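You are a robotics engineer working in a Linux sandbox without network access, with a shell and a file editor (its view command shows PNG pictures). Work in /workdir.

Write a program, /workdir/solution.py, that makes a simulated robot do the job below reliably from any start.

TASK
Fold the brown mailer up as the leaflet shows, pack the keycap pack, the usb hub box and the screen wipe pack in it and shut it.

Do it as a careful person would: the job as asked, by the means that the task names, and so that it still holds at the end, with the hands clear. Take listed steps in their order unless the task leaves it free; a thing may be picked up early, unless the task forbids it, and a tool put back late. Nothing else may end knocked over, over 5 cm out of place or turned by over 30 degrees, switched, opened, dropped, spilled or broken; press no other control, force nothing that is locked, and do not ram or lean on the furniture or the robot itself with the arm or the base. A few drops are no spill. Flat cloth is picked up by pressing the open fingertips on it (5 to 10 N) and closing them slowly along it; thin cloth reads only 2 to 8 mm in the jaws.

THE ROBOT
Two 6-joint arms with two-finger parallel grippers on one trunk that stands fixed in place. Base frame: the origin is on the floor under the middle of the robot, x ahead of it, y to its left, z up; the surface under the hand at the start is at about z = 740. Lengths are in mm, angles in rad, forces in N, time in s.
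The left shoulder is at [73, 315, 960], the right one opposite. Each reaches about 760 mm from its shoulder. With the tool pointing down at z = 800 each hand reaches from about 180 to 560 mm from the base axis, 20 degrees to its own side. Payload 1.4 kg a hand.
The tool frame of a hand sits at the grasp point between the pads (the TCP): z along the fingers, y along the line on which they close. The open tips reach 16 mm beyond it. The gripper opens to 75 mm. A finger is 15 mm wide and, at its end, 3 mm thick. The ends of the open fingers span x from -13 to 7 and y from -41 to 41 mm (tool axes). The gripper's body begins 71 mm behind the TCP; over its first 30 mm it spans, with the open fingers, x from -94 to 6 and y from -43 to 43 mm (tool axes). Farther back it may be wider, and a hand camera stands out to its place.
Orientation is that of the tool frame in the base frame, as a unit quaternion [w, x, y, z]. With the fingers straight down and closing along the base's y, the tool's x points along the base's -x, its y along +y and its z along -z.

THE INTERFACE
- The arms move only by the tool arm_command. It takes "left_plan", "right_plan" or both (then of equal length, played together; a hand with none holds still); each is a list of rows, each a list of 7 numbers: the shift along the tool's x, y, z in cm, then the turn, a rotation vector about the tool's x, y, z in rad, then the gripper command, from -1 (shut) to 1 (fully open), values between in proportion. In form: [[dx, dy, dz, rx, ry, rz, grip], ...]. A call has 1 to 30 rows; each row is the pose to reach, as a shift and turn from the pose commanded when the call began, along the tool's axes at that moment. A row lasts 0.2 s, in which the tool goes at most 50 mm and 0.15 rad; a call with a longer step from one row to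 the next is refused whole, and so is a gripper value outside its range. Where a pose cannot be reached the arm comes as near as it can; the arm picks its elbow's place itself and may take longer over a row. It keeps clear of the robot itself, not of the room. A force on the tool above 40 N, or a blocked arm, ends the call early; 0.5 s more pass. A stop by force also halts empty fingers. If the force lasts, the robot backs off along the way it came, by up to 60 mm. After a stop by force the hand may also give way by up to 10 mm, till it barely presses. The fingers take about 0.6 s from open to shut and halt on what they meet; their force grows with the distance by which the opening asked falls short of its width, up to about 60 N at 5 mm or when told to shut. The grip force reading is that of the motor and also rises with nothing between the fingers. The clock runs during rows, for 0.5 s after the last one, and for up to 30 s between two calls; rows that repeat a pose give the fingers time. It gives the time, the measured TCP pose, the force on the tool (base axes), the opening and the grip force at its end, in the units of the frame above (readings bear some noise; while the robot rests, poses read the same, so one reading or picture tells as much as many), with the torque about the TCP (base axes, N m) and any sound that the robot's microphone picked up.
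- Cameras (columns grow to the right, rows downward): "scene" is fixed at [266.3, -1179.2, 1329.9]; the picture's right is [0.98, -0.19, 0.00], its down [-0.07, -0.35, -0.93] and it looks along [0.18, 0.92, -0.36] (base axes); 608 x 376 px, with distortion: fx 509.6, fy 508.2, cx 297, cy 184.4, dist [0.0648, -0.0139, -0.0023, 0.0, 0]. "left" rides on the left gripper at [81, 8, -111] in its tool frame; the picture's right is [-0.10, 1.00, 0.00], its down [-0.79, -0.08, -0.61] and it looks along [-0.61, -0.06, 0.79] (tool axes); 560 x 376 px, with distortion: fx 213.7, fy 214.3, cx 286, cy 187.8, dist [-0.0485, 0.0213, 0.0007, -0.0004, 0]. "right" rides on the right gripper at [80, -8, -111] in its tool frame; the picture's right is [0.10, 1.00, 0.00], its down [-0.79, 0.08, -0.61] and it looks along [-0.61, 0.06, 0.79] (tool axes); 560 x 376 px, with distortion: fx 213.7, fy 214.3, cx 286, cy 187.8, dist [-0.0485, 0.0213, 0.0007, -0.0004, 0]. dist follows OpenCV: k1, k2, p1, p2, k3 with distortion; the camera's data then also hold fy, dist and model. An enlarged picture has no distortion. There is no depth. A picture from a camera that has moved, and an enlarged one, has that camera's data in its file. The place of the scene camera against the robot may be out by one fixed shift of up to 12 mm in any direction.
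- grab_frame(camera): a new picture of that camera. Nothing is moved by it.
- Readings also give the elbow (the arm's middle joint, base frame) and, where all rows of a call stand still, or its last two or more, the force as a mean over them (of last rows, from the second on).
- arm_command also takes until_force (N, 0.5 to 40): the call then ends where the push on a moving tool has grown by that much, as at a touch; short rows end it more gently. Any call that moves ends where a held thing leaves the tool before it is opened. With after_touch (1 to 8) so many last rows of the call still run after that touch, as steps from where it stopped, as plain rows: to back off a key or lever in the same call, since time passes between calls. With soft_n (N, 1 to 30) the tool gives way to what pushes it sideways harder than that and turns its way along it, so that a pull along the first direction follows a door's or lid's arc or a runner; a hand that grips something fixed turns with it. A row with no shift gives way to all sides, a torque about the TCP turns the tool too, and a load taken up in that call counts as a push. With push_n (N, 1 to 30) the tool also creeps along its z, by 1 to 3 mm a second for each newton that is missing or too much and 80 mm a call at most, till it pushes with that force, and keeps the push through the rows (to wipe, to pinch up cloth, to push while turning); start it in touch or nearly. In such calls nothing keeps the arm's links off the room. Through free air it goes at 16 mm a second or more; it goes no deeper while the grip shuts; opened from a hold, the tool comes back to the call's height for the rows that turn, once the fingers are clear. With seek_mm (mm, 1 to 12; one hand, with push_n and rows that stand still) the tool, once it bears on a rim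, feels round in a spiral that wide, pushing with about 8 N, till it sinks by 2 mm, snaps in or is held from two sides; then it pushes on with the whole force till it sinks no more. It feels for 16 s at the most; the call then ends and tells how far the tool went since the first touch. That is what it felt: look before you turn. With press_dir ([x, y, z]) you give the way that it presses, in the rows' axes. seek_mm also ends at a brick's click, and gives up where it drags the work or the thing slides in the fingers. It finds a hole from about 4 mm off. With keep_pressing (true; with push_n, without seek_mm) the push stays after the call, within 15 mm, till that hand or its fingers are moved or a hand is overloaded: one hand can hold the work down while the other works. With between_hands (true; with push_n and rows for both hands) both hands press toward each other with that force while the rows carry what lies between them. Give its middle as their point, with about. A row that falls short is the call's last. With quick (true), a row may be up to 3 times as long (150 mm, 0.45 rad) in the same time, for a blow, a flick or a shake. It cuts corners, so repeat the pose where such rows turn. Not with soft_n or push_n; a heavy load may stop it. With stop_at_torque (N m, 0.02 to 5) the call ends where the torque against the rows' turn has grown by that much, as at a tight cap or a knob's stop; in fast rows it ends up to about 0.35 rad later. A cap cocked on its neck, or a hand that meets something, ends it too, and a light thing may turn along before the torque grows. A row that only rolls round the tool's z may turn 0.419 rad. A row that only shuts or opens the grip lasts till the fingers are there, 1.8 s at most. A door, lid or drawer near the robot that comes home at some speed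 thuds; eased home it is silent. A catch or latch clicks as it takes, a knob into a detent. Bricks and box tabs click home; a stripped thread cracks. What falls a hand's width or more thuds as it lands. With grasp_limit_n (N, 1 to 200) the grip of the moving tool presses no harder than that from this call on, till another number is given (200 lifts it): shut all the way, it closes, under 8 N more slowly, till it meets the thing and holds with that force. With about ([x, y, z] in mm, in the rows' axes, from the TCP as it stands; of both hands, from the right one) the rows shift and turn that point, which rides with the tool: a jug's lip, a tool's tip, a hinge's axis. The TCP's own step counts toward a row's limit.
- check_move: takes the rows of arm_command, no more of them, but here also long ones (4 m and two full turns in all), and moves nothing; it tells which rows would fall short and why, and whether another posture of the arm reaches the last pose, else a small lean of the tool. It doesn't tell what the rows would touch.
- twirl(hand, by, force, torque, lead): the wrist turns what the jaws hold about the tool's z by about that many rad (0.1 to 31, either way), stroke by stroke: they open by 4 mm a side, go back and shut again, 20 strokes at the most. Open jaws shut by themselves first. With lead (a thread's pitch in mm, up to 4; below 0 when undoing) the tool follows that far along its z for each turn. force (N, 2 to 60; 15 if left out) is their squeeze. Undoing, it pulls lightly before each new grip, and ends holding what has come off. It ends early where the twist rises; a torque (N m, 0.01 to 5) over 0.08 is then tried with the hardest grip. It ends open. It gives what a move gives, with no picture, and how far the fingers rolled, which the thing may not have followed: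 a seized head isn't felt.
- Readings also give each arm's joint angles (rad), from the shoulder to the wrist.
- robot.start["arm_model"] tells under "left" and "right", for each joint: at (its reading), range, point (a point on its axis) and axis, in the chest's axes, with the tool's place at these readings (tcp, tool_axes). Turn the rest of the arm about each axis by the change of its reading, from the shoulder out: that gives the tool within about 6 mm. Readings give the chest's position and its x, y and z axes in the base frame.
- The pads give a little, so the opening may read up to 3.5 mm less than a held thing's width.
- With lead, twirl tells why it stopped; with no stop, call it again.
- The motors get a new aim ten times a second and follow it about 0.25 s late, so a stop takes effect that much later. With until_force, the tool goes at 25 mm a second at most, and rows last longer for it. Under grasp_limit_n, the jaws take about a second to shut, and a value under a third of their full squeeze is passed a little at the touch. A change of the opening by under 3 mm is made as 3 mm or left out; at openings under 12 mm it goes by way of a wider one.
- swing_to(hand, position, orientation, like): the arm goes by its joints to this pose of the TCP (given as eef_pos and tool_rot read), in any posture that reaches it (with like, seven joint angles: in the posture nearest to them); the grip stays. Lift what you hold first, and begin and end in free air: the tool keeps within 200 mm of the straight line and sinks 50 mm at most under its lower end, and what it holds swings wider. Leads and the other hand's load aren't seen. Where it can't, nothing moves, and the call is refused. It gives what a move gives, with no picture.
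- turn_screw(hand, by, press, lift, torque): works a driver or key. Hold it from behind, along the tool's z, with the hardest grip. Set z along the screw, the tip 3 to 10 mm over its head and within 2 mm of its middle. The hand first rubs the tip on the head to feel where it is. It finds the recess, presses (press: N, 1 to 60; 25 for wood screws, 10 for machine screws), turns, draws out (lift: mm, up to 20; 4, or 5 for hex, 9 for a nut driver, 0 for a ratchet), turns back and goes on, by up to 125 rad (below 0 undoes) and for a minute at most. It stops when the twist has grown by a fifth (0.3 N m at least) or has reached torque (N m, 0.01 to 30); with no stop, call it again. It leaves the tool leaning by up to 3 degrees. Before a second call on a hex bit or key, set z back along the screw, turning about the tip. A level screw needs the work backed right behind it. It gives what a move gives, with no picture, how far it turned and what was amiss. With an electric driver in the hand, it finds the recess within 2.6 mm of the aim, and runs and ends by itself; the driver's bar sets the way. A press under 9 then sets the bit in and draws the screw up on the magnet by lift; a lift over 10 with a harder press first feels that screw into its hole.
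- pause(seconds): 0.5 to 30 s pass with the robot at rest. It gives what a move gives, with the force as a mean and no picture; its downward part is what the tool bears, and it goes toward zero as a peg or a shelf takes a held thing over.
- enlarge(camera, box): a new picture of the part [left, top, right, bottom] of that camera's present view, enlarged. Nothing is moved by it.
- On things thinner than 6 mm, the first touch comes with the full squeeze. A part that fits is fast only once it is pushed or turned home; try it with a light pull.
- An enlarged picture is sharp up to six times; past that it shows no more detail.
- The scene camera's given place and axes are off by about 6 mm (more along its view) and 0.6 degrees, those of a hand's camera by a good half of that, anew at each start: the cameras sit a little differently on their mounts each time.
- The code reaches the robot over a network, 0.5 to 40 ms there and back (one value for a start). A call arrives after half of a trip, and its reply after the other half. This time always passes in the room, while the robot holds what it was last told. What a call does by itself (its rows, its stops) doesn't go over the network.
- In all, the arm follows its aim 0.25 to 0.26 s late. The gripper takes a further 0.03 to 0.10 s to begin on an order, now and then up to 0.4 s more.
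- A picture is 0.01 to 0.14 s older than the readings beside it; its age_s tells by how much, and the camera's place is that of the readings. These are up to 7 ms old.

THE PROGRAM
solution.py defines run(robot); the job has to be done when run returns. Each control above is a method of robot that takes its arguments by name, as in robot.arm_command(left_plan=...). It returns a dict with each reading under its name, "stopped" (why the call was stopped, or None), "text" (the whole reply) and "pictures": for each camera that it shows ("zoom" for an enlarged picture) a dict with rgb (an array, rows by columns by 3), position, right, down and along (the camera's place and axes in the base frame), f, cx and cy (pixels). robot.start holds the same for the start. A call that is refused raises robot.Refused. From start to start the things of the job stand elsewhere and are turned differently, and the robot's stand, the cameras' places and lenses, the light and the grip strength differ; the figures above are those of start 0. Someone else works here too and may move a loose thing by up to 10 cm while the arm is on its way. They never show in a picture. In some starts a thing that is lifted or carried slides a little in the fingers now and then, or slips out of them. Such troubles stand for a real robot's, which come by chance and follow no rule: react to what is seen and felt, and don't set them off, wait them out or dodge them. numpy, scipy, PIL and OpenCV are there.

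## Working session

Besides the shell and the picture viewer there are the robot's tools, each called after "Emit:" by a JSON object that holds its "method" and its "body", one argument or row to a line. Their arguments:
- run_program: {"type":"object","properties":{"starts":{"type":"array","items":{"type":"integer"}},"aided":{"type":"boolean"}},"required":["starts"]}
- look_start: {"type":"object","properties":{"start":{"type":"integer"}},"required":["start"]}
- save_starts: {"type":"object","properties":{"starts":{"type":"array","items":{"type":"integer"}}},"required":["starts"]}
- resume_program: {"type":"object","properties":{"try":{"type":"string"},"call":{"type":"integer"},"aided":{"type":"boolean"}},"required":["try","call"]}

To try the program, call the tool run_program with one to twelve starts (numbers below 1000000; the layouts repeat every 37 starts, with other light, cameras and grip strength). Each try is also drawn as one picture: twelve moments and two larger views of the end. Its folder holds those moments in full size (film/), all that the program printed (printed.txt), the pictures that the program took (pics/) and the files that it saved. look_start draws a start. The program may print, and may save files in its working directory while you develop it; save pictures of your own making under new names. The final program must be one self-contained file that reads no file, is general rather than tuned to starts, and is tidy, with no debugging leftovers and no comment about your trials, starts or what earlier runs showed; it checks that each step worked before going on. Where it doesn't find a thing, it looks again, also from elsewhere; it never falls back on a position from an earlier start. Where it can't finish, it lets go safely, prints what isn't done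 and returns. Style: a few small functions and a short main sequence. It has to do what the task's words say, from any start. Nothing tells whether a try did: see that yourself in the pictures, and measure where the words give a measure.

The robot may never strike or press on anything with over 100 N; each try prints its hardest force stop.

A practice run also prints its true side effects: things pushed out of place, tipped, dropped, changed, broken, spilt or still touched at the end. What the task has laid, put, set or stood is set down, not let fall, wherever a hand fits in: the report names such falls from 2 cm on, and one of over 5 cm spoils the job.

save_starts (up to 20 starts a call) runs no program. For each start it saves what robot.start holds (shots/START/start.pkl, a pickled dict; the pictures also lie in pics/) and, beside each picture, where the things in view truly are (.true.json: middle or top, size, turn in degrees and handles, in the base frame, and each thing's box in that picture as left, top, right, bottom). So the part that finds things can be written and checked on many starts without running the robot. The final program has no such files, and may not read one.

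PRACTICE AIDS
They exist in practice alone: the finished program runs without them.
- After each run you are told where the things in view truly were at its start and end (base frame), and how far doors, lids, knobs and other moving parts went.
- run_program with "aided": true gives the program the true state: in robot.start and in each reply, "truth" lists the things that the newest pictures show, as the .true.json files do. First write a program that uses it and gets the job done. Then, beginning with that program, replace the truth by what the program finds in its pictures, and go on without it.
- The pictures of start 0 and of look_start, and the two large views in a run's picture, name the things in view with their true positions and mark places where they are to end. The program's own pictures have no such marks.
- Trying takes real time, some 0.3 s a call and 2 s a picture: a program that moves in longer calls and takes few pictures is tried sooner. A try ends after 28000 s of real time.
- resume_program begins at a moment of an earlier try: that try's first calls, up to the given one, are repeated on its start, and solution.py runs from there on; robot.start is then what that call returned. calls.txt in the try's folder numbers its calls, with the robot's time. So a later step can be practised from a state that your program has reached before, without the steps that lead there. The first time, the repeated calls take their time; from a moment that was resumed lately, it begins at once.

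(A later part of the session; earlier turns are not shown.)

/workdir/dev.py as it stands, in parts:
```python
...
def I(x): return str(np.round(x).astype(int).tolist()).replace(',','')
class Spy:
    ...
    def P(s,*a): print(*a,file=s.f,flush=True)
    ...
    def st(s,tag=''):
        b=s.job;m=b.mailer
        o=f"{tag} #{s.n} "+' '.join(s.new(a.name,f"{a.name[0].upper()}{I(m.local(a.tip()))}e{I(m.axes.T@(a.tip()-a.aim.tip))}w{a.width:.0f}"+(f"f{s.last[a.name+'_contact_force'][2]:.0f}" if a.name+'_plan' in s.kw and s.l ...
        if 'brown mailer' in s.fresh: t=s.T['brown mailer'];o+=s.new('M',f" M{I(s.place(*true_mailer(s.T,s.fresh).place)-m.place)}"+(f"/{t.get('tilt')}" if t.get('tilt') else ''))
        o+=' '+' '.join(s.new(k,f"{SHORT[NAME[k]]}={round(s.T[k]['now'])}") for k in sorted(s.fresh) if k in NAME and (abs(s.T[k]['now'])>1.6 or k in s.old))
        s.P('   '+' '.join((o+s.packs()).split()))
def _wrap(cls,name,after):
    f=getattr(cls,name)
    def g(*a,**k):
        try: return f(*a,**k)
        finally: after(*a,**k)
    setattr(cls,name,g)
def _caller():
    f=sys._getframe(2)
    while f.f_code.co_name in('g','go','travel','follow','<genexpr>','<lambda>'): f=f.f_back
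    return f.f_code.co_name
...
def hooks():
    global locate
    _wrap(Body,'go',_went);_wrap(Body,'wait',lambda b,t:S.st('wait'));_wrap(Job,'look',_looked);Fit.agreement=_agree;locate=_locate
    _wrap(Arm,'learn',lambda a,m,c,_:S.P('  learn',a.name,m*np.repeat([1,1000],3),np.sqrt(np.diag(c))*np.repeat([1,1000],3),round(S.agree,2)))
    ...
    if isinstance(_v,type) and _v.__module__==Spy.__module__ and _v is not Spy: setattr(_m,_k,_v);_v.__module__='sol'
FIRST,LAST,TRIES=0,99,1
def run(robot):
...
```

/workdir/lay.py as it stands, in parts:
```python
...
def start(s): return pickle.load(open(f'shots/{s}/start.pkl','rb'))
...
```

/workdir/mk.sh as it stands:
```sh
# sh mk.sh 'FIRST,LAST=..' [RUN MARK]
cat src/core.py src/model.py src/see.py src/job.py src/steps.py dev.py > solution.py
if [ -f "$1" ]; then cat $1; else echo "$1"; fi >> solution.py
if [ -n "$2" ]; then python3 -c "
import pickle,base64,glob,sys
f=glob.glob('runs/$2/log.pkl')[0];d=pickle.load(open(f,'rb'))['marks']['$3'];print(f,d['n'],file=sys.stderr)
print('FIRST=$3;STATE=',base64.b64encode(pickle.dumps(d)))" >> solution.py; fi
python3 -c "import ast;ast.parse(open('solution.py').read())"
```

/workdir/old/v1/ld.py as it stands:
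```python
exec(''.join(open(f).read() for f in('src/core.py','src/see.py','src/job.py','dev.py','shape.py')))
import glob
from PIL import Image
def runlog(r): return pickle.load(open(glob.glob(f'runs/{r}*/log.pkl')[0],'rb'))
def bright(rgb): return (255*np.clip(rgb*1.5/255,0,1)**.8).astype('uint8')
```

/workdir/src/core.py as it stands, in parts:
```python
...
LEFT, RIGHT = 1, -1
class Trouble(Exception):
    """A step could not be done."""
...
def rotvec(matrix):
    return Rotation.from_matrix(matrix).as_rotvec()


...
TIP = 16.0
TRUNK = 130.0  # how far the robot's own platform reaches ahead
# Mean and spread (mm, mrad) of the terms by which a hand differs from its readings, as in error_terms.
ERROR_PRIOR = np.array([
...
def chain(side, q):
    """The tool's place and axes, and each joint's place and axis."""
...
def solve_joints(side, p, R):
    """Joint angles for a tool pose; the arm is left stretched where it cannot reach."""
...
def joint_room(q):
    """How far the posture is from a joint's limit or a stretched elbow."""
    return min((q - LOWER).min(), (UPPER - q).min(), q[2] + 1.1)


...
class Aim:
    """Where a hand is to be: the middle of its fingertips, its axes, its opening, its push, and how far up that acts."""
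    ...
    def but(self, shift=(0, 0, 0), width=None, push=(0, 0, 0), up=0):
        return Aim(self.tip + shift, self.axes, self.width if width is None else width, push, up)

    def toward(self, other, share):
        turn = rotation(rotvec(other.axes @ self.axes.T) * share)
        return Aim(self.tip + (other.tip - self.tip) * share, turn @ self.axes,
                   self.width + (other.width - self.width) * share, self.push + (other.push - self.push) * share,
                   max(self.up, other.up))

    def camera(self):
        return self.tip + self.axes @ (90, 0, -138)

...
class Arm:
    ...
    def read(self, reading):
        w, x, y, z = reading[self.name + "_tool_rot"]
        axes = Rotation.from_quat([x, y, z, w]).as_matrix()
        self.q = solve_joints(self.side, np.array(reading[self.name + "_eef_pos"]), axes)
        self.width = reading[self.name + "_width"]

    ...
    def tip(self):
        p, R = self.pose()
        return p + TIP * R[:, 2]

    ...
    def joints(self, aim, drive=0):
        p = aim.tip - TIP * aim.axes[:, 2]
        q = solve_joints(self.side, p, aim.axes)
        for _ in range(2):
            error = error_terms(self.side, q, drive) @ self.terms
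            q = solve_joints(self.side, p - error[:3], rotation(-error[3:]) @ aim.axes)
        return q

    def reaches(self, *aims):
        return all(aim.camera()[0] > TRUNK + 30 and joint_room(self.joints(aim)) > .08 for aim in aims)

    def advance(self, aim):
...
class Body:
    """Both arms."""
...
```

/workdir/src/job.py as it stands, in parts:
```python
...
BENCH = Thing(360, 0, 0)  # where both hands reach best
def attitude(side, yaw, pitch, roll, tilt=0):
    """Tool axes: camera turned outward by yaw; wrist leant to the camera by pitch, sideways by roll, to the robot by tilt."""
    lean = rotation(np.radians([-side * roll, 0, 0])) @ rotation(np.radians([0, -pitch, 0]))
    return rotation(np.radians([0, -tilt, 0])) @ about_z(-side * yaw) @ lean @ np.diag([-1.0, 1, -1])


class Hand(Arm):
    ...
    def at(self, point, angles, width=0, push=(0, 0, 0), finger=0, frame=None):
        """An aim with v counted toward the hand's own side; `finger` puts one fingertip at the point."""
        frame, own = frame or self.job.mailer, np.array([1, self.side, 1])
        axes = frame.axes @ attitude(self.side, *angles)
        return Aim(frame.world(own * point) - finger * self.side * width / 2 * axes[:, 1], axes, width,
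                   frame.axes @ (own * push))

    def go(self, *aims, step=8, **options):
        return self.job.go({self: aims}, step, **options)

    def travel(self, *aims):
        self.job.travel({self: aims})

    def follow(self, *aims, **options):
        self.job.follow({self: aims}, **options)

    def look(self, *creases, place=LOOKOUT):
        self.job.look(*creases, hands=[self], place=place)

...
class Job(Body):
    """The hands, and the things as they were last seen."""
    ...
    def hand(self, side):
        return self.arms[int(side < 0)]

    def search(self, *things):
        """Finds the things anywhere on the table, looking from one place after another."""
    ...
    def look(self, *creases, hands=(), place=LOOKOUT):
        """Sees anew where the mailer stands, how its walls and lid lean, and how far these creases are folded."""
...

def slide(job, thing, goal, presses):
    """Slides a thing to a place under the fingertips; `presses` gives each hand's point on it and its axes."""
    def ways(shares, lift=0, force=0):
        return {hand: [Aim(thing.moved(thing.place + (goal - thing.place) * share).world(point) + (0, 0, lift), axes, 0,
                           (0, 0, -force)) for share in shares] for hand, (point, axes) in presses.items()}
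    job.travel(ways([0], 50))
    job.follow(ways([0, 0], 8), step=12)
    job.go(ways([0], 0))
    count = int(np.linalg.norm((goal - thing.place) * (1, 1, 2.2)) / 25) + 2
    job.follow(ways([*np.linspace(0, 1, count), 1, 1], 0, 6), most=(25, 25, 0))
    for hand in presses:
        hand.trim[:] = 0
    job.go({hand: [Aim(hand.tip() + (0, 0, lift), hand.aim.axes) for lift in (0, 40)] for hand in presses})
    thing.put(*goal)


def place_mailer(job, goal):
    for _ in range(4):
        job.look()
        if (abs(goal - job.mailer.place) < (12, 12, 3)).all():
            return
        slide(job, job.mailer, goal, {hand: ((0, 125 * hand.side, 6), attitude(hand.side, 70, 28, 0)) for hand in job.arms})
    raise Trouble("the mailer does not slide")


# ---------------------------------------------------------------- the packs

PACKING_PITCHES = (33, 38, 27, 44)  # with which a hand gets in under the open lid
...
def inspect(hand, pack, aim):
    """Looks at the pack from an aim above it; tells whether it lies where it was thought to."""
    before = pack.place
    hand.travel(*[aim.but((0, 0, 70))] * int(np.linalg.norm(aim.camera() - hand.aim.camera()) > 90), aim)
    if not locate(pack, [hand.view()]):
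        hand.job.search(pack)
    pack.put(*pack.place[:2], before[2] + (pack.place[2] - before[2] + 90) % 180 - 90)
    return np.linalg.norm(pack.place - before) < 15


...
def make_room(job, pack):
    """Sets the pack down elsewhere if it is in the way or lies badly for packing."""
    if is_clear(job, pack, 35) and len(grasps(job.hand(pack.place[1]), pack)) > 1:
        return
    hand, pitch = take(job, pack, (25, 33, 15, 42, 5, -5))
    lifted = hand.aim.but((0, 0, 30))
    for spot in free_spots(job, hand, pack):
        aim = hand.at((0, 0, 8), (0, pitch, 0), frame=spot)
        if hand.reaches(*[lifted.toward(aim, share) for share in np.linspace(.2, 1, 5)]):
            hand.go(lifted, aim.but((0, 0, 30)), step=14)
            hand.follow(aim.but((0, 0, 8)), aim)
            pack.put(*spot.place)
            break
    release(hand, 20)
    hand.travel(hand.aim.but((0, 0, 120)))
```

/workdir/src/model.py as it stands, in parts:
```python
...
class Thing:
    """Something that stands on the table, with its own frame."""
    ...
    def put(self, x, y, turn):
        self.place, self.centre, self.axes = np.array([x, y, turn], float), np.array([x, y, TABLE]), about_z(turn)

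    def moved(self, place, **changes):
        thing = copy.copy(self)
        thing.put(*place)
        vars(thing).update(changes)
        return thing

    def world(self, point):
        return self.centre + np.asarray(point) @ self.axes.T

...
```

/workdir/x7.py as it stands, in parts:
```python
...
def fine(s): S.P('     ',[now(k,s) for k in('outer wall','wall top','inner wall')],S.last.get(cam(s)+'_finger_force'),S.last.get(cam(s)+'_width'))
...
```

```bash
cd /workdir && python3 - <<'EOF'
s=open('dev.py').read()
s=s.replace("    _wrap(Body,'go',_went);","""    def fine(b,ways,step=8,_=Body.go,**k):
        name=_caller()
        if name not in FINE or step==30: return _(b,ways,step,**k)
        t=''
        for aims in list(zip(*ways.values())):
            if t: S.st(' .')
            t+=_(b,{a:[x] for a,x in zip(ways,aims)},step,**k)
        return t
    Body.go=fine
    _wrap(Body,'go',_went);""").replace("FIRST,LAST,TRIES=0,99,1","FIRST,LAST,TRIES,FINE=0,99,1,()")
open('dev.py','w').write(s)
s=open('src/job.py').read()
a=s.index('def slide(');b=s.index('# ---------------------------------------------------------------- the packs')
s=s[:a]+'''def slide(job, thing, goal, presses):
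    """Slides a thing to a place under the fingertips; `presses` gives each hand's point on it and its axes."""
    def aim(point, axes, share, lift=0, force=0, drag=0.0):
        way = thing.moved(goal).world(point) - thing.world(point)
        return Aim(thing.moved(thing.place + (goal - thing.place) * share).world(point) + (0, 0, lift), axes, 0,
                   force * (drag * way / (np.linalg.norm(way) + 3) - (0, 0, 1)))

    def ways(*stages):
        return {hand: [aim(*press, *stage) for stage in stages] for hand, press in presses.items()}
    job.travel(ways((0, 50)))
    job.follow(ways((0, 20), (0, 8)), step=12, most=5)
    job.go(ways((0,), (0, 0, 4), *[(0, 0, 7)] * 2, *[(share, 0, 7, .5) for share in (*np.linspace(0, 1, 6), 1, 1)]))
    job.go(ways((1, 0, 7), (1,), (1, 40)))
    thing.put(*goal)


def place_mailer(job, goal):
    job.look()
    for slack in np.outer((1, 1, 1, 1.5, 2, 2), (12, 12, 3)):
        if (abs(goal - job.mailer.place) < slack).all():
            return
        slide(job, job.mailer, goal, {hand: ((0, 125 * hand.side, 6), attitude(hand.side, 70, 28, 0)) for hand in job.arms})
        job.look()
    raise Trouble("the mailer does not slide")


'''+s[b:]
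open('src/job.py','w').write(s)
EOF
cat > x.py <<'EOF'
FINE=('fold_back',)
def test(b):
    out=[]
    h=b.hand(LEFT);p0,R0=chain(1,h.sent)[:2]
    for y in (170,240,330,430):
      for turn in (-70,-35,0,35,70):
        for pitch in (-5,12,25,40):
            xs=np.arange(380,200,-6);A=[h.at((0,0,3),(0,pitch,0),75,frame=Thing(x,y,turn)) for x in xs]
            rows=[[float(v) for v in (*R0.T@(a.tip-TIP*a.axes[:,2]-p0)/10,*rotvec(R0.T@a.axes),1)] for a in A]
            try: t=S.check_move(left_plan=rows)['text']
            except S.Refused as e: t='REF '+str(e)
            out.append((y,turn,pitch,t))
    pickle.dump(out,open('cm.pkl','wb'))
EOF
sh mk.sh x.py
```

```text
(no output)
```

Emit:
{"method": "run_program", "body": {
  "starts": [22]
}}

```text
start 22: the program ran to its end; ended at 2 s after 80 calls; force stops 0; side effects: none; picture: runs/057_start22/film.png
truly, at the start (base frame, mm): brown mailer middle [364.0, -45.0, 741.0], turned -126.0 degrees; keycap pack middle [312.0, 177.0, 749.0], turned 174.0 degrees; brown mailer inside top [367.0, -47.0, 743.0], turned -126.0 degrees; usb hub box middle [451.0, 283.0, 749.0], turned -73.0 degrees; screen wipe pack middle [393.0, -349.0, 748.0], turned -38.0 degrees; brown mailer right outer wall middle [290.0, -146.0, 741.0], turned to -0.0 degrees (shut 90.0, open 0.0); brown mailer left front ear middle [362.0, 99.0, 741.0], turned to -0.0 degrees (shut 90.0, open 0.0); brown mailer right wall top middle [269.0, -174.0, 741.0], turned to 0.0 degrees (shut 90.0, open 0.0); brown mailer right front ear middle [226.0, -86.0, 741.0], turned to -0.0 degrees (shut 90.0, open 0.0); brown mailer right back ear middle [366.0, -189.0, 741.0], turned to 0.0 degrees (shut 90.0, open 0.0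); brown mailer front wall middle [293.0, 7.0, 741.0], turned to 0.0 degrees (shut 90.0, open 0.0); brown mailer right inner wall middle [249.0, -201.0, 741.0], turned to 0.0 degrees (shut 90.0, open 0.0); brown mailer back wall middle [435.0, -97.0, 741.0], turned to -0.0 degrees (shut 90.0, open 0.0); brown mailer left wall top middle [458.0, 84.0, 741.0], turned to 0.0 degrees (shut 90.0, open 0.0); brown mailer left inner wall middle [479.0, 112.0, 741.0], turned to 0.0 degrees (shut 90.0, open 0.0); brown mailer left outer wall middle [438.0, 56.0, 741.0], turned to -0.0 degrees (shut 90.0, open 0.0)
truly, at the end (base frame, mm): brown mailer middle [364.0, -45.0, 741.0], turned -126.0 degrees; keycap pack middle [312.0, 177.0, 749.0], turned 174.0 degrees; brown mailer inside top [367.0, -47.0, 743.0], turned -126.0 degrees; usb hub box middle [451.0, 283.0, 749.0], turned -73.0 degrees; screen wipe pack middle [393.0, -349.0, 748.0], turned -38.0 degrees; brown mailer right outer wall middle [290.0, -146.0, 741.0], turned to -0.0 degrees (shut 90.0, open 0.0); brown mailer left front ear middle [362.0, 99.0, 741.0], turned to -0.0 degrees (shut 90.0, open 0.0); brown mailer right wall top middle [269.0, -174.0, 741.0], turned to 0.0 degrees (shut 90.0, open 0.0); brown mailer right front ear middle [226.0, -86.0, 741.0], turned to -0.0 degrees (shut 90.0, open 0.0); brown mailer right back ear middle [366.0, -189.0, 741.0], turned to 0.0 degrees (shut 90.0, open 0.0); brown mailer front wall middle [293.0, 7.0, 741.0], turned to 0.0 degrees (shut 90.0, open 0.0); brown mailer right inner wall middle [249.0, -201.0, 741.0], turned to 0.0 degrees (shut 90.0, open 0.0); brown mailer back wall middle [435.0, -97.0, 741.0], turned to -0.0 degrees (shut 90.0, open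 0.0); brown mailer left wall top middle [458.0, 84.0, 741.0], turned to 0.0 degrees (shut 90.0, open 0.0); brown mailer left inner wall middle [479.0, 112.0, 741.0], turned to 0.0 degrees (shut 90.0, open 0.0); brown mailer left outer wall middle [438.0, 56.0, 741.0], turned to -0.0 degrees (shut 90.0, open 0.0)
truly, parts that move: brown mailer right outer wall turns from 90 (shut) to 0 (open) degrees: -0 at the start, -0 to -0 on the way, -0 at the end; brown mailer left front ear turns from 90 (shut) to 0 (open) degrees: -0 at the start, -0 to -0 on the way, -0 at the end; brown mailer right wall top turns from 90 (shut) to 0 (open) degrees: 0 at the start, 0 to 0 on the way, 0 at the end; brown mailer right front ear turns from 90 (shut) to 0 (open) degrees: -0 at the start, -0 to -0 on the way, -0 at the end; brown mailer right back ear turns from 90 (shut) to 0 (open) degrees: 0 at the start, 0 to 0 on the way, 0 at the end; brown mailer front wall turns from 90 (shut) to 0 (open) degrees: 0 at the start, 0 to 0 on the way, 0 at the end; brown mailer right inner wall turns from 90 (shut) to 0 (open) degrees: 0 at the start, 0 to 0 on the way, 0 at the end; brown mailer back wall turns from 90 (shut) to 0 (open) degrees: -0 at the start, -0 to -0 on the way, -0 at the end
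```

```bash
cd /workdir && cat > t10.py <<'EOF'
exec(open('ld.py').read())
out=pickle.load(open('runs/057_start22/cm.pkl','rb'));print(out[9][3][:900])
EOF
python3 t10.py; cat shape.py
```

```text
left hand would fall short: row 16, 17, 18, 19, 20, 21, 22, 23, 24, 25, 26, 27, 28, 29, 30 (row 16: the arm would meet the robot's body; short by 3.0 mm and 0.0 rad; no clear posture reaches the last pose from here; it does with the tool turned by [0.0, 0.262, 0.0] rad about the base axes)
def _grid(lo,hi,d=12): return np.stack(np.meshgrid(*[np.linspace(a,b,int(abs(b-a)/d)+2) for a,b in zip(lo,hi)]),-1).reshape(-1,3)
_F=np.array([(x,y,z) for z in np.linspace(16,-62,14) for x in np.linspace(np.interp(-z,[-16,28,51,62],[-7,-45,-90,-90]),6,int(3+(16-z)/9)) for y in(0,np.interp(-z,[-16,10,51],[3,8,25])*(1 if x>-20 else .5))])
_RAIL=_grid((-92,-46,-88),(4,46,-68))
def spheres(side,q,w):
    p,R,P,A=chain(side,q);T=lambda X,r:np.c_[p+X@R.T,np.full(len(X),r)];L=lambda a,b,r,n=8:np.c_[np.linspace(a,b,n),np.full(n,r)]
    f=_F+[0,w/2,0];d=unit(P[3]-P[2]);up=np.cross(d,A[2]);k=P[2]+60*(up*.971+d*.238)+45*d
    return dict(finger=T(np.vstack([f,f*[1,-1,1]]),0),rail=T(_RAIL,2),motor=L(P[4],P[4]+50*R[:,2],33,4),knob=L(P[4]+45*A[4],P[4]+75*A[4],35,3),wrist=np.vstack([L(P[3],P[4],33,4),L(P[3]-15*A[3],P[3]+15*A[3],33,2)]),
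      cam=np.vstack([T(np.linspace([-15,0,-115],[81,8*side,-120],8),7),T(np.array([[90,8*side,-122.]]),19)]),fore=np.vstack([L(k,P[3],30,10),L(P[2],k,38,3)]),upper=L(P[1],P[2],40,10))
def gap(A,B):
    from scipy.spatial.distance import cdist
    return min(((cdist(a[:,:3],b[:,:3])-a[:,3:]-b[:,3]).min(),i,j) for i,a in A.items() for j,b in B.items() if 'upper' not in(i,j))
```

```bash
cd /workdir && cat > t10.py <<'EOF'
exec(open('ld.py').read())
out=pickle.load(open('runs/057_start22/cm.pkl','rb'))
st=pickle.load(open('shots/22/start.pkl','rb'));b=Job(types.SimpleNamespace(start=st));h=b.hand(1)
for y,turn,pitch,t in out:
    m=re.search(r'\(row (\d+): ([^;]*);',t)
    if not m: print(y,turn,pitch,'ok',end=' | ');continue
    x=380-6*(int(m[1])-1);a=h.at((0,0,3),(0,pitch,0),75,frame=Thing(x,y,turn));q=solve_joints(1,a.tip-TIP*a.axes[:,2],a.axes);P=chain(1,q)[2]
    print('\n',y,turn,pitch,'x',x,m[2][-12:],'cam',I(a.camera()),'w',I(P[4]),I(P[3]),'room %.2f'%joint_room(q),end=' | ')
EOF
python3 t10.py
```

```text
 170 -70 -5 x 218 robot's body cam [191 243 888] w [238 114 921] [243 110 995] room 0.67 | 
 170 -70 12 x 224 robot's body cam [184 280 859] w [226 165 930] [215 174 1003] room 0.41 | 
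 170 -70 25 x 230 robot's body cam [182 301 830] w [217 205 927] [196 218 996] room 0.23 | 
 170 -70 40 x 236 robot's body cam [182 318 791] w [207 248 911] [175 260 976] room 0.07 | 170 -35 -5 ok | 
 170 -35 12 x 266 robot's body cam [170 237 859] w [270 167 930] [257 175 1003] room 0.54 | 
 170 -35 25 x 284 robot's body cam [169 250 830] w [254 191 927] [226 207 994] room 0.36 | 
 170 -35 40 x 296 robot's body cam [167 260 791] w [228 218 911] [185 239 968] room 0.14 | 170 0 -5 ok | 
 170 0 12 x 290 robot's body cam [173 170 859] w [295 170 930] [283 177 1003] room 0.63 | 
 170 0 25 x 308 robot's body cam [168 170 830] w [271 170 927] [248 184 996] room 0.48 | 
 170 0 40 x 326 robot's body cam [168 170 791] w [243 170 911] [209 194 972] room 0.31 | 170 35 -5 ok | 
 170 35 12 x 272 robot's body cam [176 103 859] w [276 173 930] [271 176 1004] room 0.59 | 
 170 35 25 x 290 robot's body cam [175 90 830] w [260 149 927] [251 155 1000] room 0.57 | 
 170 35 40 x 302 robot's body cam [173 80 791] w [234 122 911] [227 129 984] room 0.55 | 
 170 70 -5 x 218 robot's body cam [191 97 888] w [238 226 921] [238 226 995] room 0.37 | 
 170 70 12 x 224 robot's body cam [184 60 859] w [226 175 930] [229 172 1004] room 0.18 | 
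 170 70 25 x 230 robot's body cam [182 39 830] w [217 135 927] [228 124 999] room -0.01 | 
 170 70 40 x 308 he shoulder) cam [254 22 791] w [279 92 911] [296 75 981] room -0.03 | 
 240 -70 -5 x 218 robot's body cam [191 313 888] w [238 184 921] [243 181 995] room 0.47 | 
 240 -70 12 x 224 robot's body cam [184 350 859] w [226 235 930] [216 239 1004] room 0.28 | 
 240 -70 25 x 230 robot's body cam [182 371 830] w [217 275 927] [201 277 999] room 0.17 | 
 240 -70 40 x 236 robot's body cam [182 388 791] w [207 318 911] [194 317 984] room 0.13 | 240 -35 -5 ok | 
 240 -35 12 x 266 robot's body cam [170 307 859] w [270 237 930] [256 241 1003] room 0.42 | 
 240 -35 25 x 284 robot's body cam [169 320 830] w [254 261 927] [225 267 995] room 0.27 | 
 240 -35 40 x 296 robot's body cam [167 330 791] w [228 288 911] [184 291 971] room 0.08 | 240 0 -5 ok | 
 240 0 12 x 284 robot's body cam [167 240 859] w [289 240 930] [275 244 1003] room 0.49 | 
 240 0 25 x 308 robot's body cam [168 240 830] w [271 240 927] [242 248 994] room 0.35 | 
 240 0 40 x 326 robot's body cam [168 240 791] w [243 240 911] [199 254 969] room 0.16 | 240 35 -5 ok | 
 240 35 12 x 272 robot's body cam [176 173 859] w [276 243 930] [266 246 1004] room 0.46 | 
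 240 35 25 x 290 robot's body cam [175 160 830] w [260 219 927] [243 226 999] room 0.39 | 
 240 35 40 x 302 robot's body cam [173 150 791] w [234 192 911] [214 204 981] room 0.31 | 
 240 70 -5 x 218 robot's body cam [191 167 888] w [238 296 921] [241 296 995] room 0.32 | 
 240 70 12 x 224 robot's body cam [184 130 859] w [226 245 930] [225 245 1004] room 0.30 | 
 240 70 25 x 230 robot's body cam [182 109 830] w [217 205 927] [223 202 1001] room 0.27 | 
 240 70 40 x 236 he shoulder) cam [182 92 791] w [207 162 911] [224 146 981] room -0.02 | 
 330 -70 -5 x 218 robot's body cam [191 403 888] w [238 274 921] [241 273 995] room 0.33 | 
 330 -70 12 x 224 robot's body cam [184 440 859] w [226 325 930] [223 325 1004] room 0.26 | 
 330 -70 25 x 230 robot's body cam [182 461 830] w [217 365 927] [219 365 1001] room 0.29 | 
 330 -70 40 x 236 robot's body cam [182 478 791] w [207 408 911] [221 419 983] room 0.12 | 330 -35 -5 ok | 
 330 -35 12 x 260 robot's body cam [164 397 859] w [264 327 930] [253 326 1004] room 0.38 | 
 330 -35 25 x 284 robot's body cam [169 410 830] w [254 351 927] [233 346 998] room 0.31 | 
 330 -35 40 x 296 robot's body cam [167 420 791] w [228 378 911] [202 366 979] room 0.21 | 330 0 -5 ok | 
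 330 0 12 x 290 robot's body cam [173 330 859] w [295 330 930] [280 328 1003] room 0.49 | 
 330 0 25 x 308 robot's body cam [168 330 830] w [271 330 927] [240 326 994] room 0.32 | 
 330 0 40 x 320 robot's body cam [162 330 791] w [237 330 911] [190 322 968] room 0.11 | 330 35 -5 ok | 
 330 35 12 x 272 robot's body cam [176 263 859] w [276 333 930] [263 331 1003] room 0.42 | 
 330 35 25 x 290 robot's body cam [175 250 830] w [260 309 927] [232 308 996] room 0.29 | 
 330 35 40 x 302 robot's body cam [173 240 791] w [234 282 911] [194 286 973] room 0.12 | 
 330 70 -5 x 218 robot's body cam [191 257 888] w [238 386 921] [243 388 995] room 0.41 | 
 330 70 12 x 224 robot's body cam [184 220 859] w [226 335 930] [218 333 1004] room 0.25 | 
 330 70 25 x 230 robot's body cam [182 199 830] w [217 295 927] [207 295 1000] room 0.19 | 
 330 70 40 x 236 robot's body cam [182 182 791] w [207 252 911] [206 252 985] room 0.20 | 
 430 -70 -5 x 218 robot's body cam [191 503 888] w [238 374 921] [238 374 995] room 0.37 | 
 430 -70 12 x 224 robot's body cam [184 540 859] w [226 425 930] [229 428 1004] room 0.18 | 
 430 -70 25 x 230 robot's body cam [182 561 830] w [217 465 927] [228 476 999] room -0.01 | 
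 430 -70 40 x 308 he shoulder) cam [254 578 791] w [279 508 911] [296 525 981] room -0.03 | 430 -35 -5 ok | 
 430 -35 12 x 212 robot's body cam [116 497 859] w [216 427 930] [213 424 1004] room 0.39 | 
 430 -35 25 x 224 robot's body cam [109 510 830] w [194 451 927] [191 448 1001] room 0.39 | 
 430 -35 40 x 242 robot's body cam [113 520 791] w [174 478 911] [175 480 985] room 0.43 | 430 0 -5 ok | 
 430 0 12 x 290 robot's body cam [173 430 859] w [295 430 930] [283 423 1003] room 0.63 | 
 430 0 25 x 308 robot's body cam [168 430 830] w [271 430 927] [248 416 996] room 0.48 | 
 430 0 40 x 326 robot's body cam [168 430 791] w [243 430 911] [209 406 972] room 0.31 | 430 35 -5 ok | 
 430 35 12 x 272 robot's body cam [176 363 859] w [276 433 930] [263 425 1003] room 0.56 | 
 430 35 25 x 290 robot's body cam [175 350 830] w [260 409 927] [232 394 994] room 0.38 | 
 430 35 40 x 302 robot's body cam [173 340 791] w [234 382 911] [191 362 968] room 0.16 | 430 70 -5 ok | 
 430 70 12 x 224 robot's body cam [184 320 859] w [226 435 930] [215 426 1003] room 0.41 | 
 430 70 25 x 230 robot's body cam [182 299 830] w [217 395 927] [196 382 996] room 0.23 | 
 430 70 40 x 236 robot's body cam [182 282 791] w [207 352 911] [175 340 976] room 0.07 | 
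```

```bash
cd /workdir && python3 - <<'EOF'
s=open('src/core.py').read()
s=s.replace('''TRUNK = 130.0  # how far the robot's own platform reaches ahead
''','''CAMERA = np.array([90, 0, -122])  # the back of a hand's camera in the tool frame
TRUNK = 180.0  # how far ahead that must stay to clear the robot's own platform
''')
s=s.replace("self.axes @ (90, 0, -138)","self.axes @ (CAMERA - (0, 0, TIP))")
s=s.replace('''        return all(aim.camera()[0] > TRUNK + 30 and joint_room(self.joints(aim)) > .08 for aim in aims)
''','''        for q in map(self.joints, aims):
            p, R = chain(self.side, q)[:2]
            if joint_room(q) < .08 or p[0] + R[0] @ CAMERA - 20 * abs(R[0, 1]) < TRUNK:
                return False
        return True
''')
open('src/core.py','w').write(s)
s=open('src/job.py').read()
s=s.replace("(25, 33, 15, 42, 5, -5)","(25, 33, 15, 42, 5, -5, -15, -25)")
s=s.replace('''    hand.travel(*[aim.but((0, 0, 70))] * int(np.linalg.norm(aim.camera() - hand.aim.camera()) > 90), aim)
''','''    if np.linalg.norm(aim.camera() - hand.aim.camera()) > 90:
        hand.travel(aim.but((0, 0, 20) - 60 * aim.axes[:, 2]) if aim.tip[0] > 450 else aim.but((0, 0, 70)))
    hand.travel(aim)
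''')
open('src/job.py','w').write(s)
EOF
time python3 dry.py 'range(37)' 0 3 2>&1 | grep -v "^start" | grep -v moved | cut -c1-200 | sort | uniq -c | sort -rn | head -30; sh mk.sh "LAST=6;FINE=('fold_back',)"
```

```text
      1   TROUBLE set the packs aside the left arm does not reach ['<module>:72', 'make_room:273', 'travel:39', 'travel:256', 'go:248']
      1   TROUBLE set the packs aside the left arm does not reach ['<module>:72', 'make_room:263', 'take:222', '<genexpr>:222', 'inspect:194', 'travel:39', 'travel:256', 'go:248']
real	2m12.276s
user	2m6.131s
sys	0m2.113s
```

```bash
cd /workdir && python3 - <<'EOF'
s=open('src/job.py').read()
s=s.replace('''        hand.travel(aim.but((0, 0, 20) - 60 * aim.axes[:, 2]) if aim.tip[0] > 450 else aim.but((0, 0, 70)))
''','''        hand.travel(hand.above(aim, 70))
''')
s=s.replace("hand.travel(hand.aim.but((0, 0, 120)))","hand.travel(hand.above(hand.aim, 120))")
s=s.replace('''    def go(self, *aims, step=8''','''    def above(self, aim, height):
        """An aim that high over the given one, drawn in as far as is needed to reach it."""
        easy = self.at((20, 300, 180), (0, 15, 0), aim.width, frame=BENCH)
        return next(filter(self.reaches, (aim.but((0, 0, height)).toward(easy, k / 10) for k in range(10))), easy)

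    def go(self, *aims, step=8''')
open('src/job.py','w').write(s)
EOF
sh mk.sh "LAST=6;FINE=('fold_back',)"
```

```text
(no output)
```

Emit:
{"method": "run_program", "body": {
  "starts": [0,17,22],
  "aided": true
}}

```text
start 0: the program ran to its end; ended at 99 s after 77 calls; force stops 0; side effects: pk caps is still touched; picture: runs/058_start0/film.png
truly, at the start (base frame, mm): brown mailer middle [417.0, 91.0, 741.0], turned -55.0 degrees; keycap pack middle [545.0, 467.0, 749.0], turned 97.0 degrees; brown mailer inside top [420.0, 93.0, 743.0], turned -55.0 degrees; usb hub box middle [441.0, 410.0, 749.0], turned 167.0 degrees; screen wipe pack middle [451.0, -262.0, 748.0], turned -85.0 degrees; brown mailer front wall middle [345.0, 40.0, 741.0], turned to 0.0 degrees (shut 90.0, open 0.0); brown mailer right front ear middle [412.0, -53.0, 741.0], turned to -0.0 degrees (shut 90.0, open 0.0); brown mailer left front ear middle [279.0, 135.0, 741.0], turned to -0.0 degrees (shut 90.0, open 0.0); brown mailer right outer wall middle [489.0, -11.0, 741.0], turned to -0.0 degrees (shut 90.0, open 0.0); brown mailer left outer wall middle [344.0, 193.0, 741.0], turned to -0.0 degrees (shut 90.0, open 0.0); brown mailer right wall top middle [509.0, -40.0, 741.0], turned to 0.0 degrees (shut 90.0, open 0.0); brown mailer left wall top middle [324.0, 221.0, 741.0], turned to 0.0 degrees (shut 90.0, open 0.0); brown mailer right inner wall middle [529.0, -68.0, 741.0], turned to 0.0 degrees (shut 90.0, open 0.0); brown mailer back wall middle [489.0, 142.0, 741.0], turned to -0.0 degrees (shut 90.0, open 0.0); brown mailer left inner wall middle [304.0, 249.0, 741.0], turned to 0.0 degrees (shut 90.0, open 0.0); brown mailer right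 back ear middle [554.0, 47.0, 741.0], turned to 0.0 degrees (shut 90.0, open 0.0)
truly, at the end (base frame, mm): brown mailer middle [417.0, 91.0, 741.0], turned -55.0 degrees; keycap pack middle [454.0, 437.0, 749.0], turned 108.0 degrees; brown mailer inside top [420.0, 93.0, 743.0], turned -55.0 degrees; usb hub box middle [393.0, 397.0, 749.0], turned 160.0 degrees; screen wipe pack middle [467.0, -299.0, 748.0], turned 10.0 degrees; brown mailer left lid wing middle [498.0, 278.0, 741.0], turned to 0.0 degrees (shut 90.0, open 0.0); brown mailer left back ear middle [421.0, 235.0, 741.0], turned to 0.0 degrees (shut 90.0, open 0.0); brown mailer left inner wall middle [304.0, 249.0, 741.0], turned to 0.0 degrees (shut 90.0, open 0.0); brown mailer left wall top middle [324.0, 221.0, 741.0], turned to 0.0 degrees (shut 90.0, open 0.0); brown mailer tuck flap middle [626.0, 239.0, 741.0], turned to -0.0 degrees (shut 90.0, open 0.0); brown mailer left outer wall middle [344.0, 193.0, 741.0], turned to -0.0 degrees (shut 90.0, open 0.0); brown mailer lid middle [559.0, 191.0, 741.0], turned to -0.0 degrees (shut 90.0, open 0.0); brown mailer right inner wall middle [529.0, -68.0, 741.0], turned to 0.0 degrees (shut 90.0, open 0.0); brown mailer right front ear middle [412.0, -53.0, 741.0], turned to -0.0 degrees (shut 90.0, open 0.0); brown mailer right wall top middle [509.0, -40.0, 741.0], turned to 0.0 degrees (shut 90.0, open 0.0); brown mailer back wall middle [489.0, 142.0, 741.0], turned to -0.0 degrees (shut 90.0, open 0.0)
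truly, parts that move: brown mailer front wall turns from 90 (shut) to 0 (open) degrees: 0 at the start, 0 to 0 on the way, 0 at the end; brown mailer right front ear turns from 90 (shut) to 0 (open) degrees: -0 at the start, -0 to -0 on the way, -0 at the end; brown mailer left front ear turns from 90 (shut) to 0 (open) degrees: -0 at the start, -0 to -0 on the way, -0 at the end; brown mailer right outer wall turns from 90 (shut) to 0 (open) degrees: -0 at the start, -0 to -0 on the way, -0 at the end; brown mailer left outer wall turns from 90 (shut) to 0 (open) degrees: -0 at the start, -0 to -0 on the way, -0 at the end; brown mailer right wall top turns from 90 (shut) to 0 (open) degrees: 0 at the start, 0 to 0 on the way, 0 at the end; brown mailer left wall top turns from 90 (shut) to 0 (open) degrees: 0 at the start, 0 to 0 on the way, 0 at the end; brown mailer right inner wall turns from 90 (shut) to 0 (open) degrees: 0 at the start, 0 to 0 on the way, 0 at the end

start 17: the program ran to its end; ended at 81 s after 68 calls; force stops 0; side effects: pk hub is still touched; picture: runs/058_start17/film.png
truly, at the start (base frame, mm): brown mailer middle [300.0, -132.0, 741.0], turned -70.0 degrees; keycap pack middle [249.0, 213.0, 749.0], turned 20.0 degrees; brown mailer inside top [304.0, -131.0, 743.0], turned -70.0 degrees; usb hub box middle [436.0, 147.0, 749.0], turned 71.0 degrees; screen wipe pack middle [332.0, -454.0, 748.0], turned 136.0 degrees; brown mailer right wall top middle [354.0, -283.0, 741.0], turned to 0.0 degrees (shut 90.0, open 0.0); brown mailer right inner wall middle [366.0, -315.0, 741.0], turned to 0.0 degrees (shut 90.0, open 0.0); brown mailer left wall top middle [245.0, 18.0, 741.0], turned to 0.0 degrees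 (shut 90.0, open 0.0); brown mailer left outer wall middle [257.0, -15.0, 741.0], turned to -0.0 degrees (shut 90.0, open 0.0); brown mailer left inner wall middle [234.0, 50.0, 741.0], turned to 0.0 degrees (shut 90.0, open 0.0); brown mailer right outer wall middle [342.0, -250.0, 741.0], turned to -0.0 degrees (shut 90.0, open 0.0); brown mailer left back ear middle [342.0, 5.0, 741.0], turned to 0.0 degrees (shut 90.0, open 0.0); brown mailer right back ear middle [420.0, -211.0, 741.0], turned to 0.0 degrees (shut 90.0, open 0.0); brown mailer right front ear middle [257.0, -270.0, 741.0], turned to -0.0 degrees (shut 90.0, open 0.0); brown mailer left front ear middle [179.0, -54.0, 741.0], turned to -0.0 degrees (shut 90.0, open 0.0); brown mailer left lid wing middle [428.0, 26.0, 741.0], turned to 0.0 degrees (shut 90.0, open 0.0)
truly, at the end (base frame, mm): brown mailer middle [300.0, -132.0, 741.0], turned -70.0 degrees; keycap pack middle [295.0, 338.0, 749.0], turned -51.0 degrees; brown mailer inside top [304.0, -131.0, 743.0], turned -70.0 degrees; usb hub box middle [436.0, 147.0, 749.0], turned 71.0 degrees; screen wipe pack middle [332.0, -454.0, 748.0], turned 136.0 degrees; brown mailer left lid wing middle [428.0, 26.0, 741.0], turned to 0.0 degrees (shut 90.0, open 0.0); brown mailer left back ear middle [342.0, 5.0, 741.0], turned to 0.0 degrees (shut 90.0, open 0.0); brown mailer tuck flap middle [542.0, -45.0, 741.0], turned to -0.0 degrees (shut 90.0, open 0.0); brown mailer lid middle [464.0, -73.0, 741.0], turned to -0.0 degrees (shut 90.0, open 0.0); brown mailer left inner wall middle [234.0, 50.0, 741.0], turned to 0.0 degrees (shut 90.0, open 0.0); brown mailer left wall top middle [245.0, 18.0, 741.0], turned to 0.0 degrees (shut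 90.0, open 0.0); brown mailer left outer wall middle [257.0, -15.0, 741.0], turned to -0.0 degrees (shut 90.0, open 0.0); brown mailer right front ear middle [257.0, -270.0, 741.0], turned to -0.0 degrees (shut 90.0, open 0.0); brown mailer back wall middle [383.0, -102.0, 741.0], turned to -0.0 degrees (shut 90.0, open 0.0); brown mailer right outer wall middle [342.0, -250.0, 741.0], turned to -0.0 degrees (shut 90.0, open 0.0); brown mailer right wall top middle [354.0, -283.0, 741.0], turned to 0.0 degrees (shut 90.0, open 0.0)
truly, parts that move: brown mailer right wall top turns from 90 (shut) to 0 (open) degrees: 0 at the start, 0 to 0 on the way, 0 at the end; brown mailer right inner wall turns from 90 (shut) to 0 (open) degrees: 0 at the start, 0 to 0 on the way, 0 at the end; brown mailer left wall top turns from 90 (shut) to 0 (open) degrees: 0 at the start, 0 to 0 on the way, 0 at the end; brown mailer left outer wall turns from 90 (shut) to 0 (open) degrees: -0 at the start, -0 to -0 on the way, -0 at the end; brown mailer left inner wall turns from 90 (shut) to 0 (open) degrees: 0 at the start, 0 to 0 on the way, 0 at the end; brown mailer right outer wall turns from 90 (shut) to 0 (open) degrees: -0 at the start, -0 to -0 on the way, -0 at the end; brown mailer left back ear turns from 90 (shut) to 0 (open) degrees: 0 at the start, 0 to 0 on the way, 0 at the end; brown mailer right back ear turns from 90 (shut) to 0 (open) degrees: 0 at the start, 0 to 0 on the way, 0 at the end

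start 22: the program ran to its end; ended at 177 s after 127 calls; force stops 0; side effects: parcel is still touched; picture: runs/058_start22/film.png
truly, at the start (base frame, mm): brown mailer middle [364.0, -45.0, 741.0], turned -126.0 degrees; keycap pack middle [312.0, 177.0, 749.0], turned 174.0 degrees; brown mailer inside top [367.0, -47.0, 743.0], turned -126.0 degrees; usb hub box middle [451.0, 283.0, 749.0], turned -73.0 degrees; screen wipe pack middle [393.0, -349.0, 748.0], turned -38.0 degrees; brown mailer right outer wall middle [290.0, -146.0, 741.0], turned to -0.0 degrees (shut 90.0, open 0.0); brown mailer left front ear middle [362.0, 99.0, 741.0], turned to -0.0 degrees (shut 90.0, open 0.0); brown mailer right wall top middle [269.0, -174.0, 741.0], turned to 0.0 degrees (shut 90.0, open 0.0); brown mailer right front ear middle [226.0, -86.0, 741.0], turned to -0.0 degrees (shut 90.0, open 0.0); brown mailer right back ear middle [366.0, -189.0, 741.0], turned to 0.0 degrees (shut 90.0, open 0.0); brown mailer front wall middle [293.0, 7.0, 741.0], turned to 0.0 degrees (shut 90.0, open 0.0); brown mailer right inner wall middle [249.0, -201.0, 741.0], turned to 0.0 degrees (shut 90.0, open 0.0); brown mailer back wall middle [435.0, -97.0, 741.0], turned to -0.0 degrees (shut 90.0, open 0.0); brown mailer left wall top middle [458.0, 84.0, 741.0], turned to 0.0 degrees (shut 90.0, open 0.0); brown mailer left inner wall middle [479.0, 112.0, 741.0], turned to 0.0 degrees (shut 90.0, open 0.0); brown mailer left outer wall middle [438.0, 56.0, 741.0], turned to -0.0 degrees (shut 90.0, open 0.0)
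truly, at the end (base frame, mm): brown mailer middle [347.0, -13.0, 741.0], turned -95.0 degrees; keycap pack middle [297.0, 303.0, 749.0], turned 124.0 degrees; brown mailer inside top [351.0, -14.0, 743.0], turned -95.0 degrees; usb hub box middle [451.0, 283.0, 749.0], turned -73.0 degrees; screen wipe pack middle [324.0, -374.0, 748.0], turned 46.0 degrees; brown mailer right outer wall middle [336.0, -138.0, 741.0], turned to 0.0 degrees (shut 90.0, open 0.0); brown mailer front wall middle [259.0, -5.0, 742.0], turned to 0.0 degrees (shut 90.0, open 0.0); brown mailer back wall middle [434.0, -21.0, 746.0], turned to 8.5 degrees (shut 90.0, open 0.0); brown mailer right front ear middle [250.0, -120.0, 742.0], turned to 0.0 degrees (shut 90.0, open 0.0); brown mailer right back ear middle [423.0, -136.0, 746.0], turned to 0.0 degrees (shut 90.0, open 0.0); brown mailer right wall top middle [333.0, -173.0, 742.0], turned to 0.1 degrees (shut 90.0, open 0.0); brown mailer right inner wall middle [330.0, -207.0, 742.0], turned to -0.0 degrees (shut 90.0, open 0.0); brown mailer left outer wall middle [358.0, 111.0, 741.0], turned to -0.0 degrees (shut 90.0, open 0.0); brown mailer lid middle [520.0, -29.0, 757.0], turned to -1.9 degrees (shut 90.0, open 0.0); brown mailer right lid wing middle [511.0, -134.0, 757.0], turned to 0.0 degrees (shut 90.0, open 0.0); brown mailer left front ear middle [271.0, 109.0, 742.0], turned to 0.0 degrees (shut 90.0, open 0.0)
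truly, parts that move: brown mailer right outer wall turns from 90 (shut) to 0 (open) degrees: -0 at the start, -0 to -0 on the way, 0 at the end; brown mailer left front ear turns from 90 (shut) to 0 (open) degrees: -0 at the start, -0 to -0 on the way, 0 at the end; brown mailer right wall top turns from 90 (shut) to 0 (open) degrees: 0 at the start, 0 to 0.1 on the way, 0.1 at the end; brown mailer right front ear turns from 90 (shut) to 0 (open) degrees: -0 at the start, -0 to -0 on the way, 0 at the end; brown mailer right back ear turns from 90 (shut) to 0 (open) degrees: 0 at the start, 0 to 0 on the way, 0 at the end; brown mailer front wall turns from 90 (shut) to 0 (open) degrees: 0 at the start, 0 to 0 on the way, 0 at the end; brown mailer right inner wall turns from 90 (shut) to 0 (open) degrees: 0 at the start, 0 to 0 on the way, -0 at the end; brown mailer back wall turns from 90 (shut) to 0 (open) degrees: -0 at the start, -0 to 8.5 on the way, 8.5 at the end
```

```bash
cd /workdir && grep -h "learn r" runs/058_start0/out.txt | cut -c1-60; for s in 0 17; do tail -12 runs/058_start$s/out.txt | cut -c1-170; echo; done; sed -n '/== 4/,$p' runs/058_start22/out.txt | cut -c1-170
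```

```text
  learn right [-14.4   9.3  12.8   7.7 -72.3  54.2] [0.6 0.8
  learn right [-2.7 -1.8 -0.9  0.9  1.7 -1.6] [0.6 0.9 0.6 3
  learn right [ 1.5  1.1 -1.4 -1.2  0.  -3.8] [0.3 0.5 0.4 2
  learn right [ 0.2  0.3  0.7  4.1  1.7 -1.7] [0.3 0.5 0.4 2
  learn right [ 1.   0.9  0.4  3.6 -2.2 -0.9] [0.5 0.6 0.5 3
   inspect #66 L[239 259 139]e[6 -1 -1]w75
   inspect #67 L[229 262 66]e[-3 2 -4]w75
   wait #68 L[234 261 66]e[2 1 -4]w75
 locate #69 keycap True [440 432 -73] err[-0.9 -1.6 -0.6]
   inspect #70 L[218 264 26]e[-10 4 -6]w75
   wait #71 L[224 263 26]e[-4 2 -6]w75
 locate #72 keycap True [440 434 -73] err[-0.9 -0.2 -0.7]
   take #73 L[226 262 20]e[-3 0 -2]w75
   take #74 L[229 261 12]e[0 0 0]w75
   take #75 L[230 261 9]e[1 0 2]w75
   take #76 L[228 261 5]e[-1 0 -2]w48
== FAIL Trouble('the keycap pack was not gripped') ['run:1291', 'make_room:808', 'take:775']

   inspect #57 L[225 215 138]e[0 -3 -2]w74
   inspect #58 L[222 221 65]e[-3 3 -5]w74
   wait #59 L[225 217 65]e[0 0 -5]w74
 locate #60 usb hu True [438 155 72] err[ 0.  -0.2  0.7]
   inspect #61 L[221 221 27]e[-2 5 -5]w74
   wait #62 L[223 218 27]e[0 3 -5]w74
 locate #63 usb hu True [438 155 72] err[ 0.2 -0.4  0.9]
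   take #64 L[223 218 19]e[0 2 -3]w74
   take #65 L[222 217 11]e[-1 1 -1]w74
   take #66 L[224 214 7]e[1 -1 0]w74
   take #67 L[221 217 3]e[-2 2 -4]w47
== FAIL Trouble('the usb hub box was not gripped') ['run:1291', 'make_room:808', 'take:775']

== 4 raise the lid call 75 t=91
   look #76 L[-93 118 201]e[2 -2 1]w0 R[37 -148 201]e[-4 0 1]w0
   wait #77 L[-94 116 201]e[1 -4 1]w0 R[37 -147 202]e[-4 0 2]w0
   wait #79
 look 0 #80 [355 -29 -35] a=0.99 err[-0.8 -0.2 0. ]
   slide #81 L[-6 123 50]e[-6 -2 -6]w0 R[-3 -130 54]e[-3 -5 -2]w0 M[1 0 0]
   slide #82 L[-4 125 21]e[-4 0 -5]w0 R[-2 -130 25]e[-2 -5 -1]w0
   slide #83 L[2 126 13]e[2 1 -1]w0 R[-1 -128 13]e[-1 -3 -1]w0
   slide #84 L[-113 115 6]e[-8 0 0]w0 R[40 -85 7]e[1 5 1]w0 M[-10 30 24]
   slide #85 L[-101 116 52]e[4 1 6]w0 R[41 -82 49]e[2 7 3]w0
   look #86 L[-26 151 204]e[4 1 4]w0 R[-24 -151 202]e[6 -1 2]w0 M[10 1 -11]
   wait #87 L[-31 152 202]e[-1 2 2]w0 R[-31 -152 200]e[-1 -2 0]w0
   wait #89
 look 0 #90 [346 0 -11] a=0.99 err[ 0.5 -0.8 0.5]
   slide #91 L[-2 125 52]e[-2 0 -4]w0 R[-5 -128 53]e[-5 -3 -3]w0 M[-1 1 0]
   slide #92 L[-4 126 23]e[-4 1 -3]w0 R[-4 -128 24]e[-4 -3 -2]w0
   slide #93 L[0 125 14]e[0 0 0]w0 R[-2 -125 13]e[-2 0 -1]w0
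   slide #94 L[-34 123 6]e[-1 2 0]w0 R[10 -125 6]e[-2 0 0]w0f9 M[-6 3 5]
   slide #95 L[-27 122 50]e[7 1 4]w0 R[18 -122 49]e[5 3 3]w0
   look #96 L[-25 149 204]e[5 -1 4]w0 R[-25 -149 204]e[5 1 4]w0 M[5 3 -5]
   wait #97 L[-31 151 203]e[-1 1 3]w0 R[-31 -150 203]e[-1 0 3]w0
   wait #99
 look 0 #100 [341 1 -5] a=0.99 err[ 0.8 -1.8 0.6]
   slide #101 L[-5 129 51]e[-5 4 -5]w0 R[-8 -130 54]e[-8 -5 -2]w0 M[-1 2 -1]
   slide #102 L[-3 128 23]e[-3 3 -3]w0 R[-4 -128 25]e[-4 -3 -1]w0
   slide #103 L[-4 126 12]e[-4 1 -2]w0 R[-1 -126 12]e[-1 -1 -2]w0
   slide #104 L[-13 123 6]e[3 0 0]w0 R[5 -125 6]e[0 1 0]w0f9 M[-3 2 1]
   slide #105 L[-11 122 50]e[5 -1 4]w0 R[10 -122 50]e[5 4 4]w0
   look #106 L[-28 149 204]e[2 -1 4]w0 R[-27 -151 201]e[3 -1 1]w0 M[3 3 -4]
   wait #107 L[-31 150 203]e[-1 0 3]w0 R[-31 -151 201]e[-1 -1 1]w0
   wait #109
 look 0 #110 [340 1 -4] a=0.99 err[ 1.3 -1.3 0.5]
   holding #111 L[-44 146 203]e[-1 0 3]w0 R[-6 -46 52]e[-6 -6 -4]w0 M[-1 1 -1]
   holding #112 L[-44 146 203]e[0 0 3]w0 R[-4 -43 29]e[-4 -3 -2]w0
   holding #113 R[-2 -42 12]e[-2 -2 -2]w0
   holding #114 L[-44 146 203]e[-1 0 3]w0 R[-2 -43 5]e[-2 -3 -1]w0f19
   look #115 L[-30 150 198]e[0 0 -2]w0 R[-2 -43 5]e[-2 -3 -1]w0
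   wait #116 L[-32 149 198]e[-2 -1 -2]w0
 look l #117 [338 1 -4] a=0.98 err[-0.3 -1.1 0.1]
   lift_back #118 L[193 86 22]e[-3 -1 -5]w70 R[0 -43 5]e[-2 -3 -1]w0 M[0 1 0]
   lift_back #119 L[186 82 6]e[0 -2 4]w70
   lift_back #121 L[72 83 102]e[-30 -2 -27]w70 B=8
   wait #122 L[72 83 101]e[-30 -2 -28]w70
   lift_back #123 L[176 91 94]e[0 0 0]w70 Lid=-2
   look #124 L[-31 152 202]e[-1 2 2]w0 R[-1 -43 5]e[-3 -3 -1]w0
   wait #125 L[-33 152 202]e[-3 2 2]w0
 look l #126 [338 3 -4] a=0.97 err[-0.1 0.6 0.3] B=7(8)
== FAIL Trouble('the lid did not come off the table') ['run:1291', 'raise_back:905']
```

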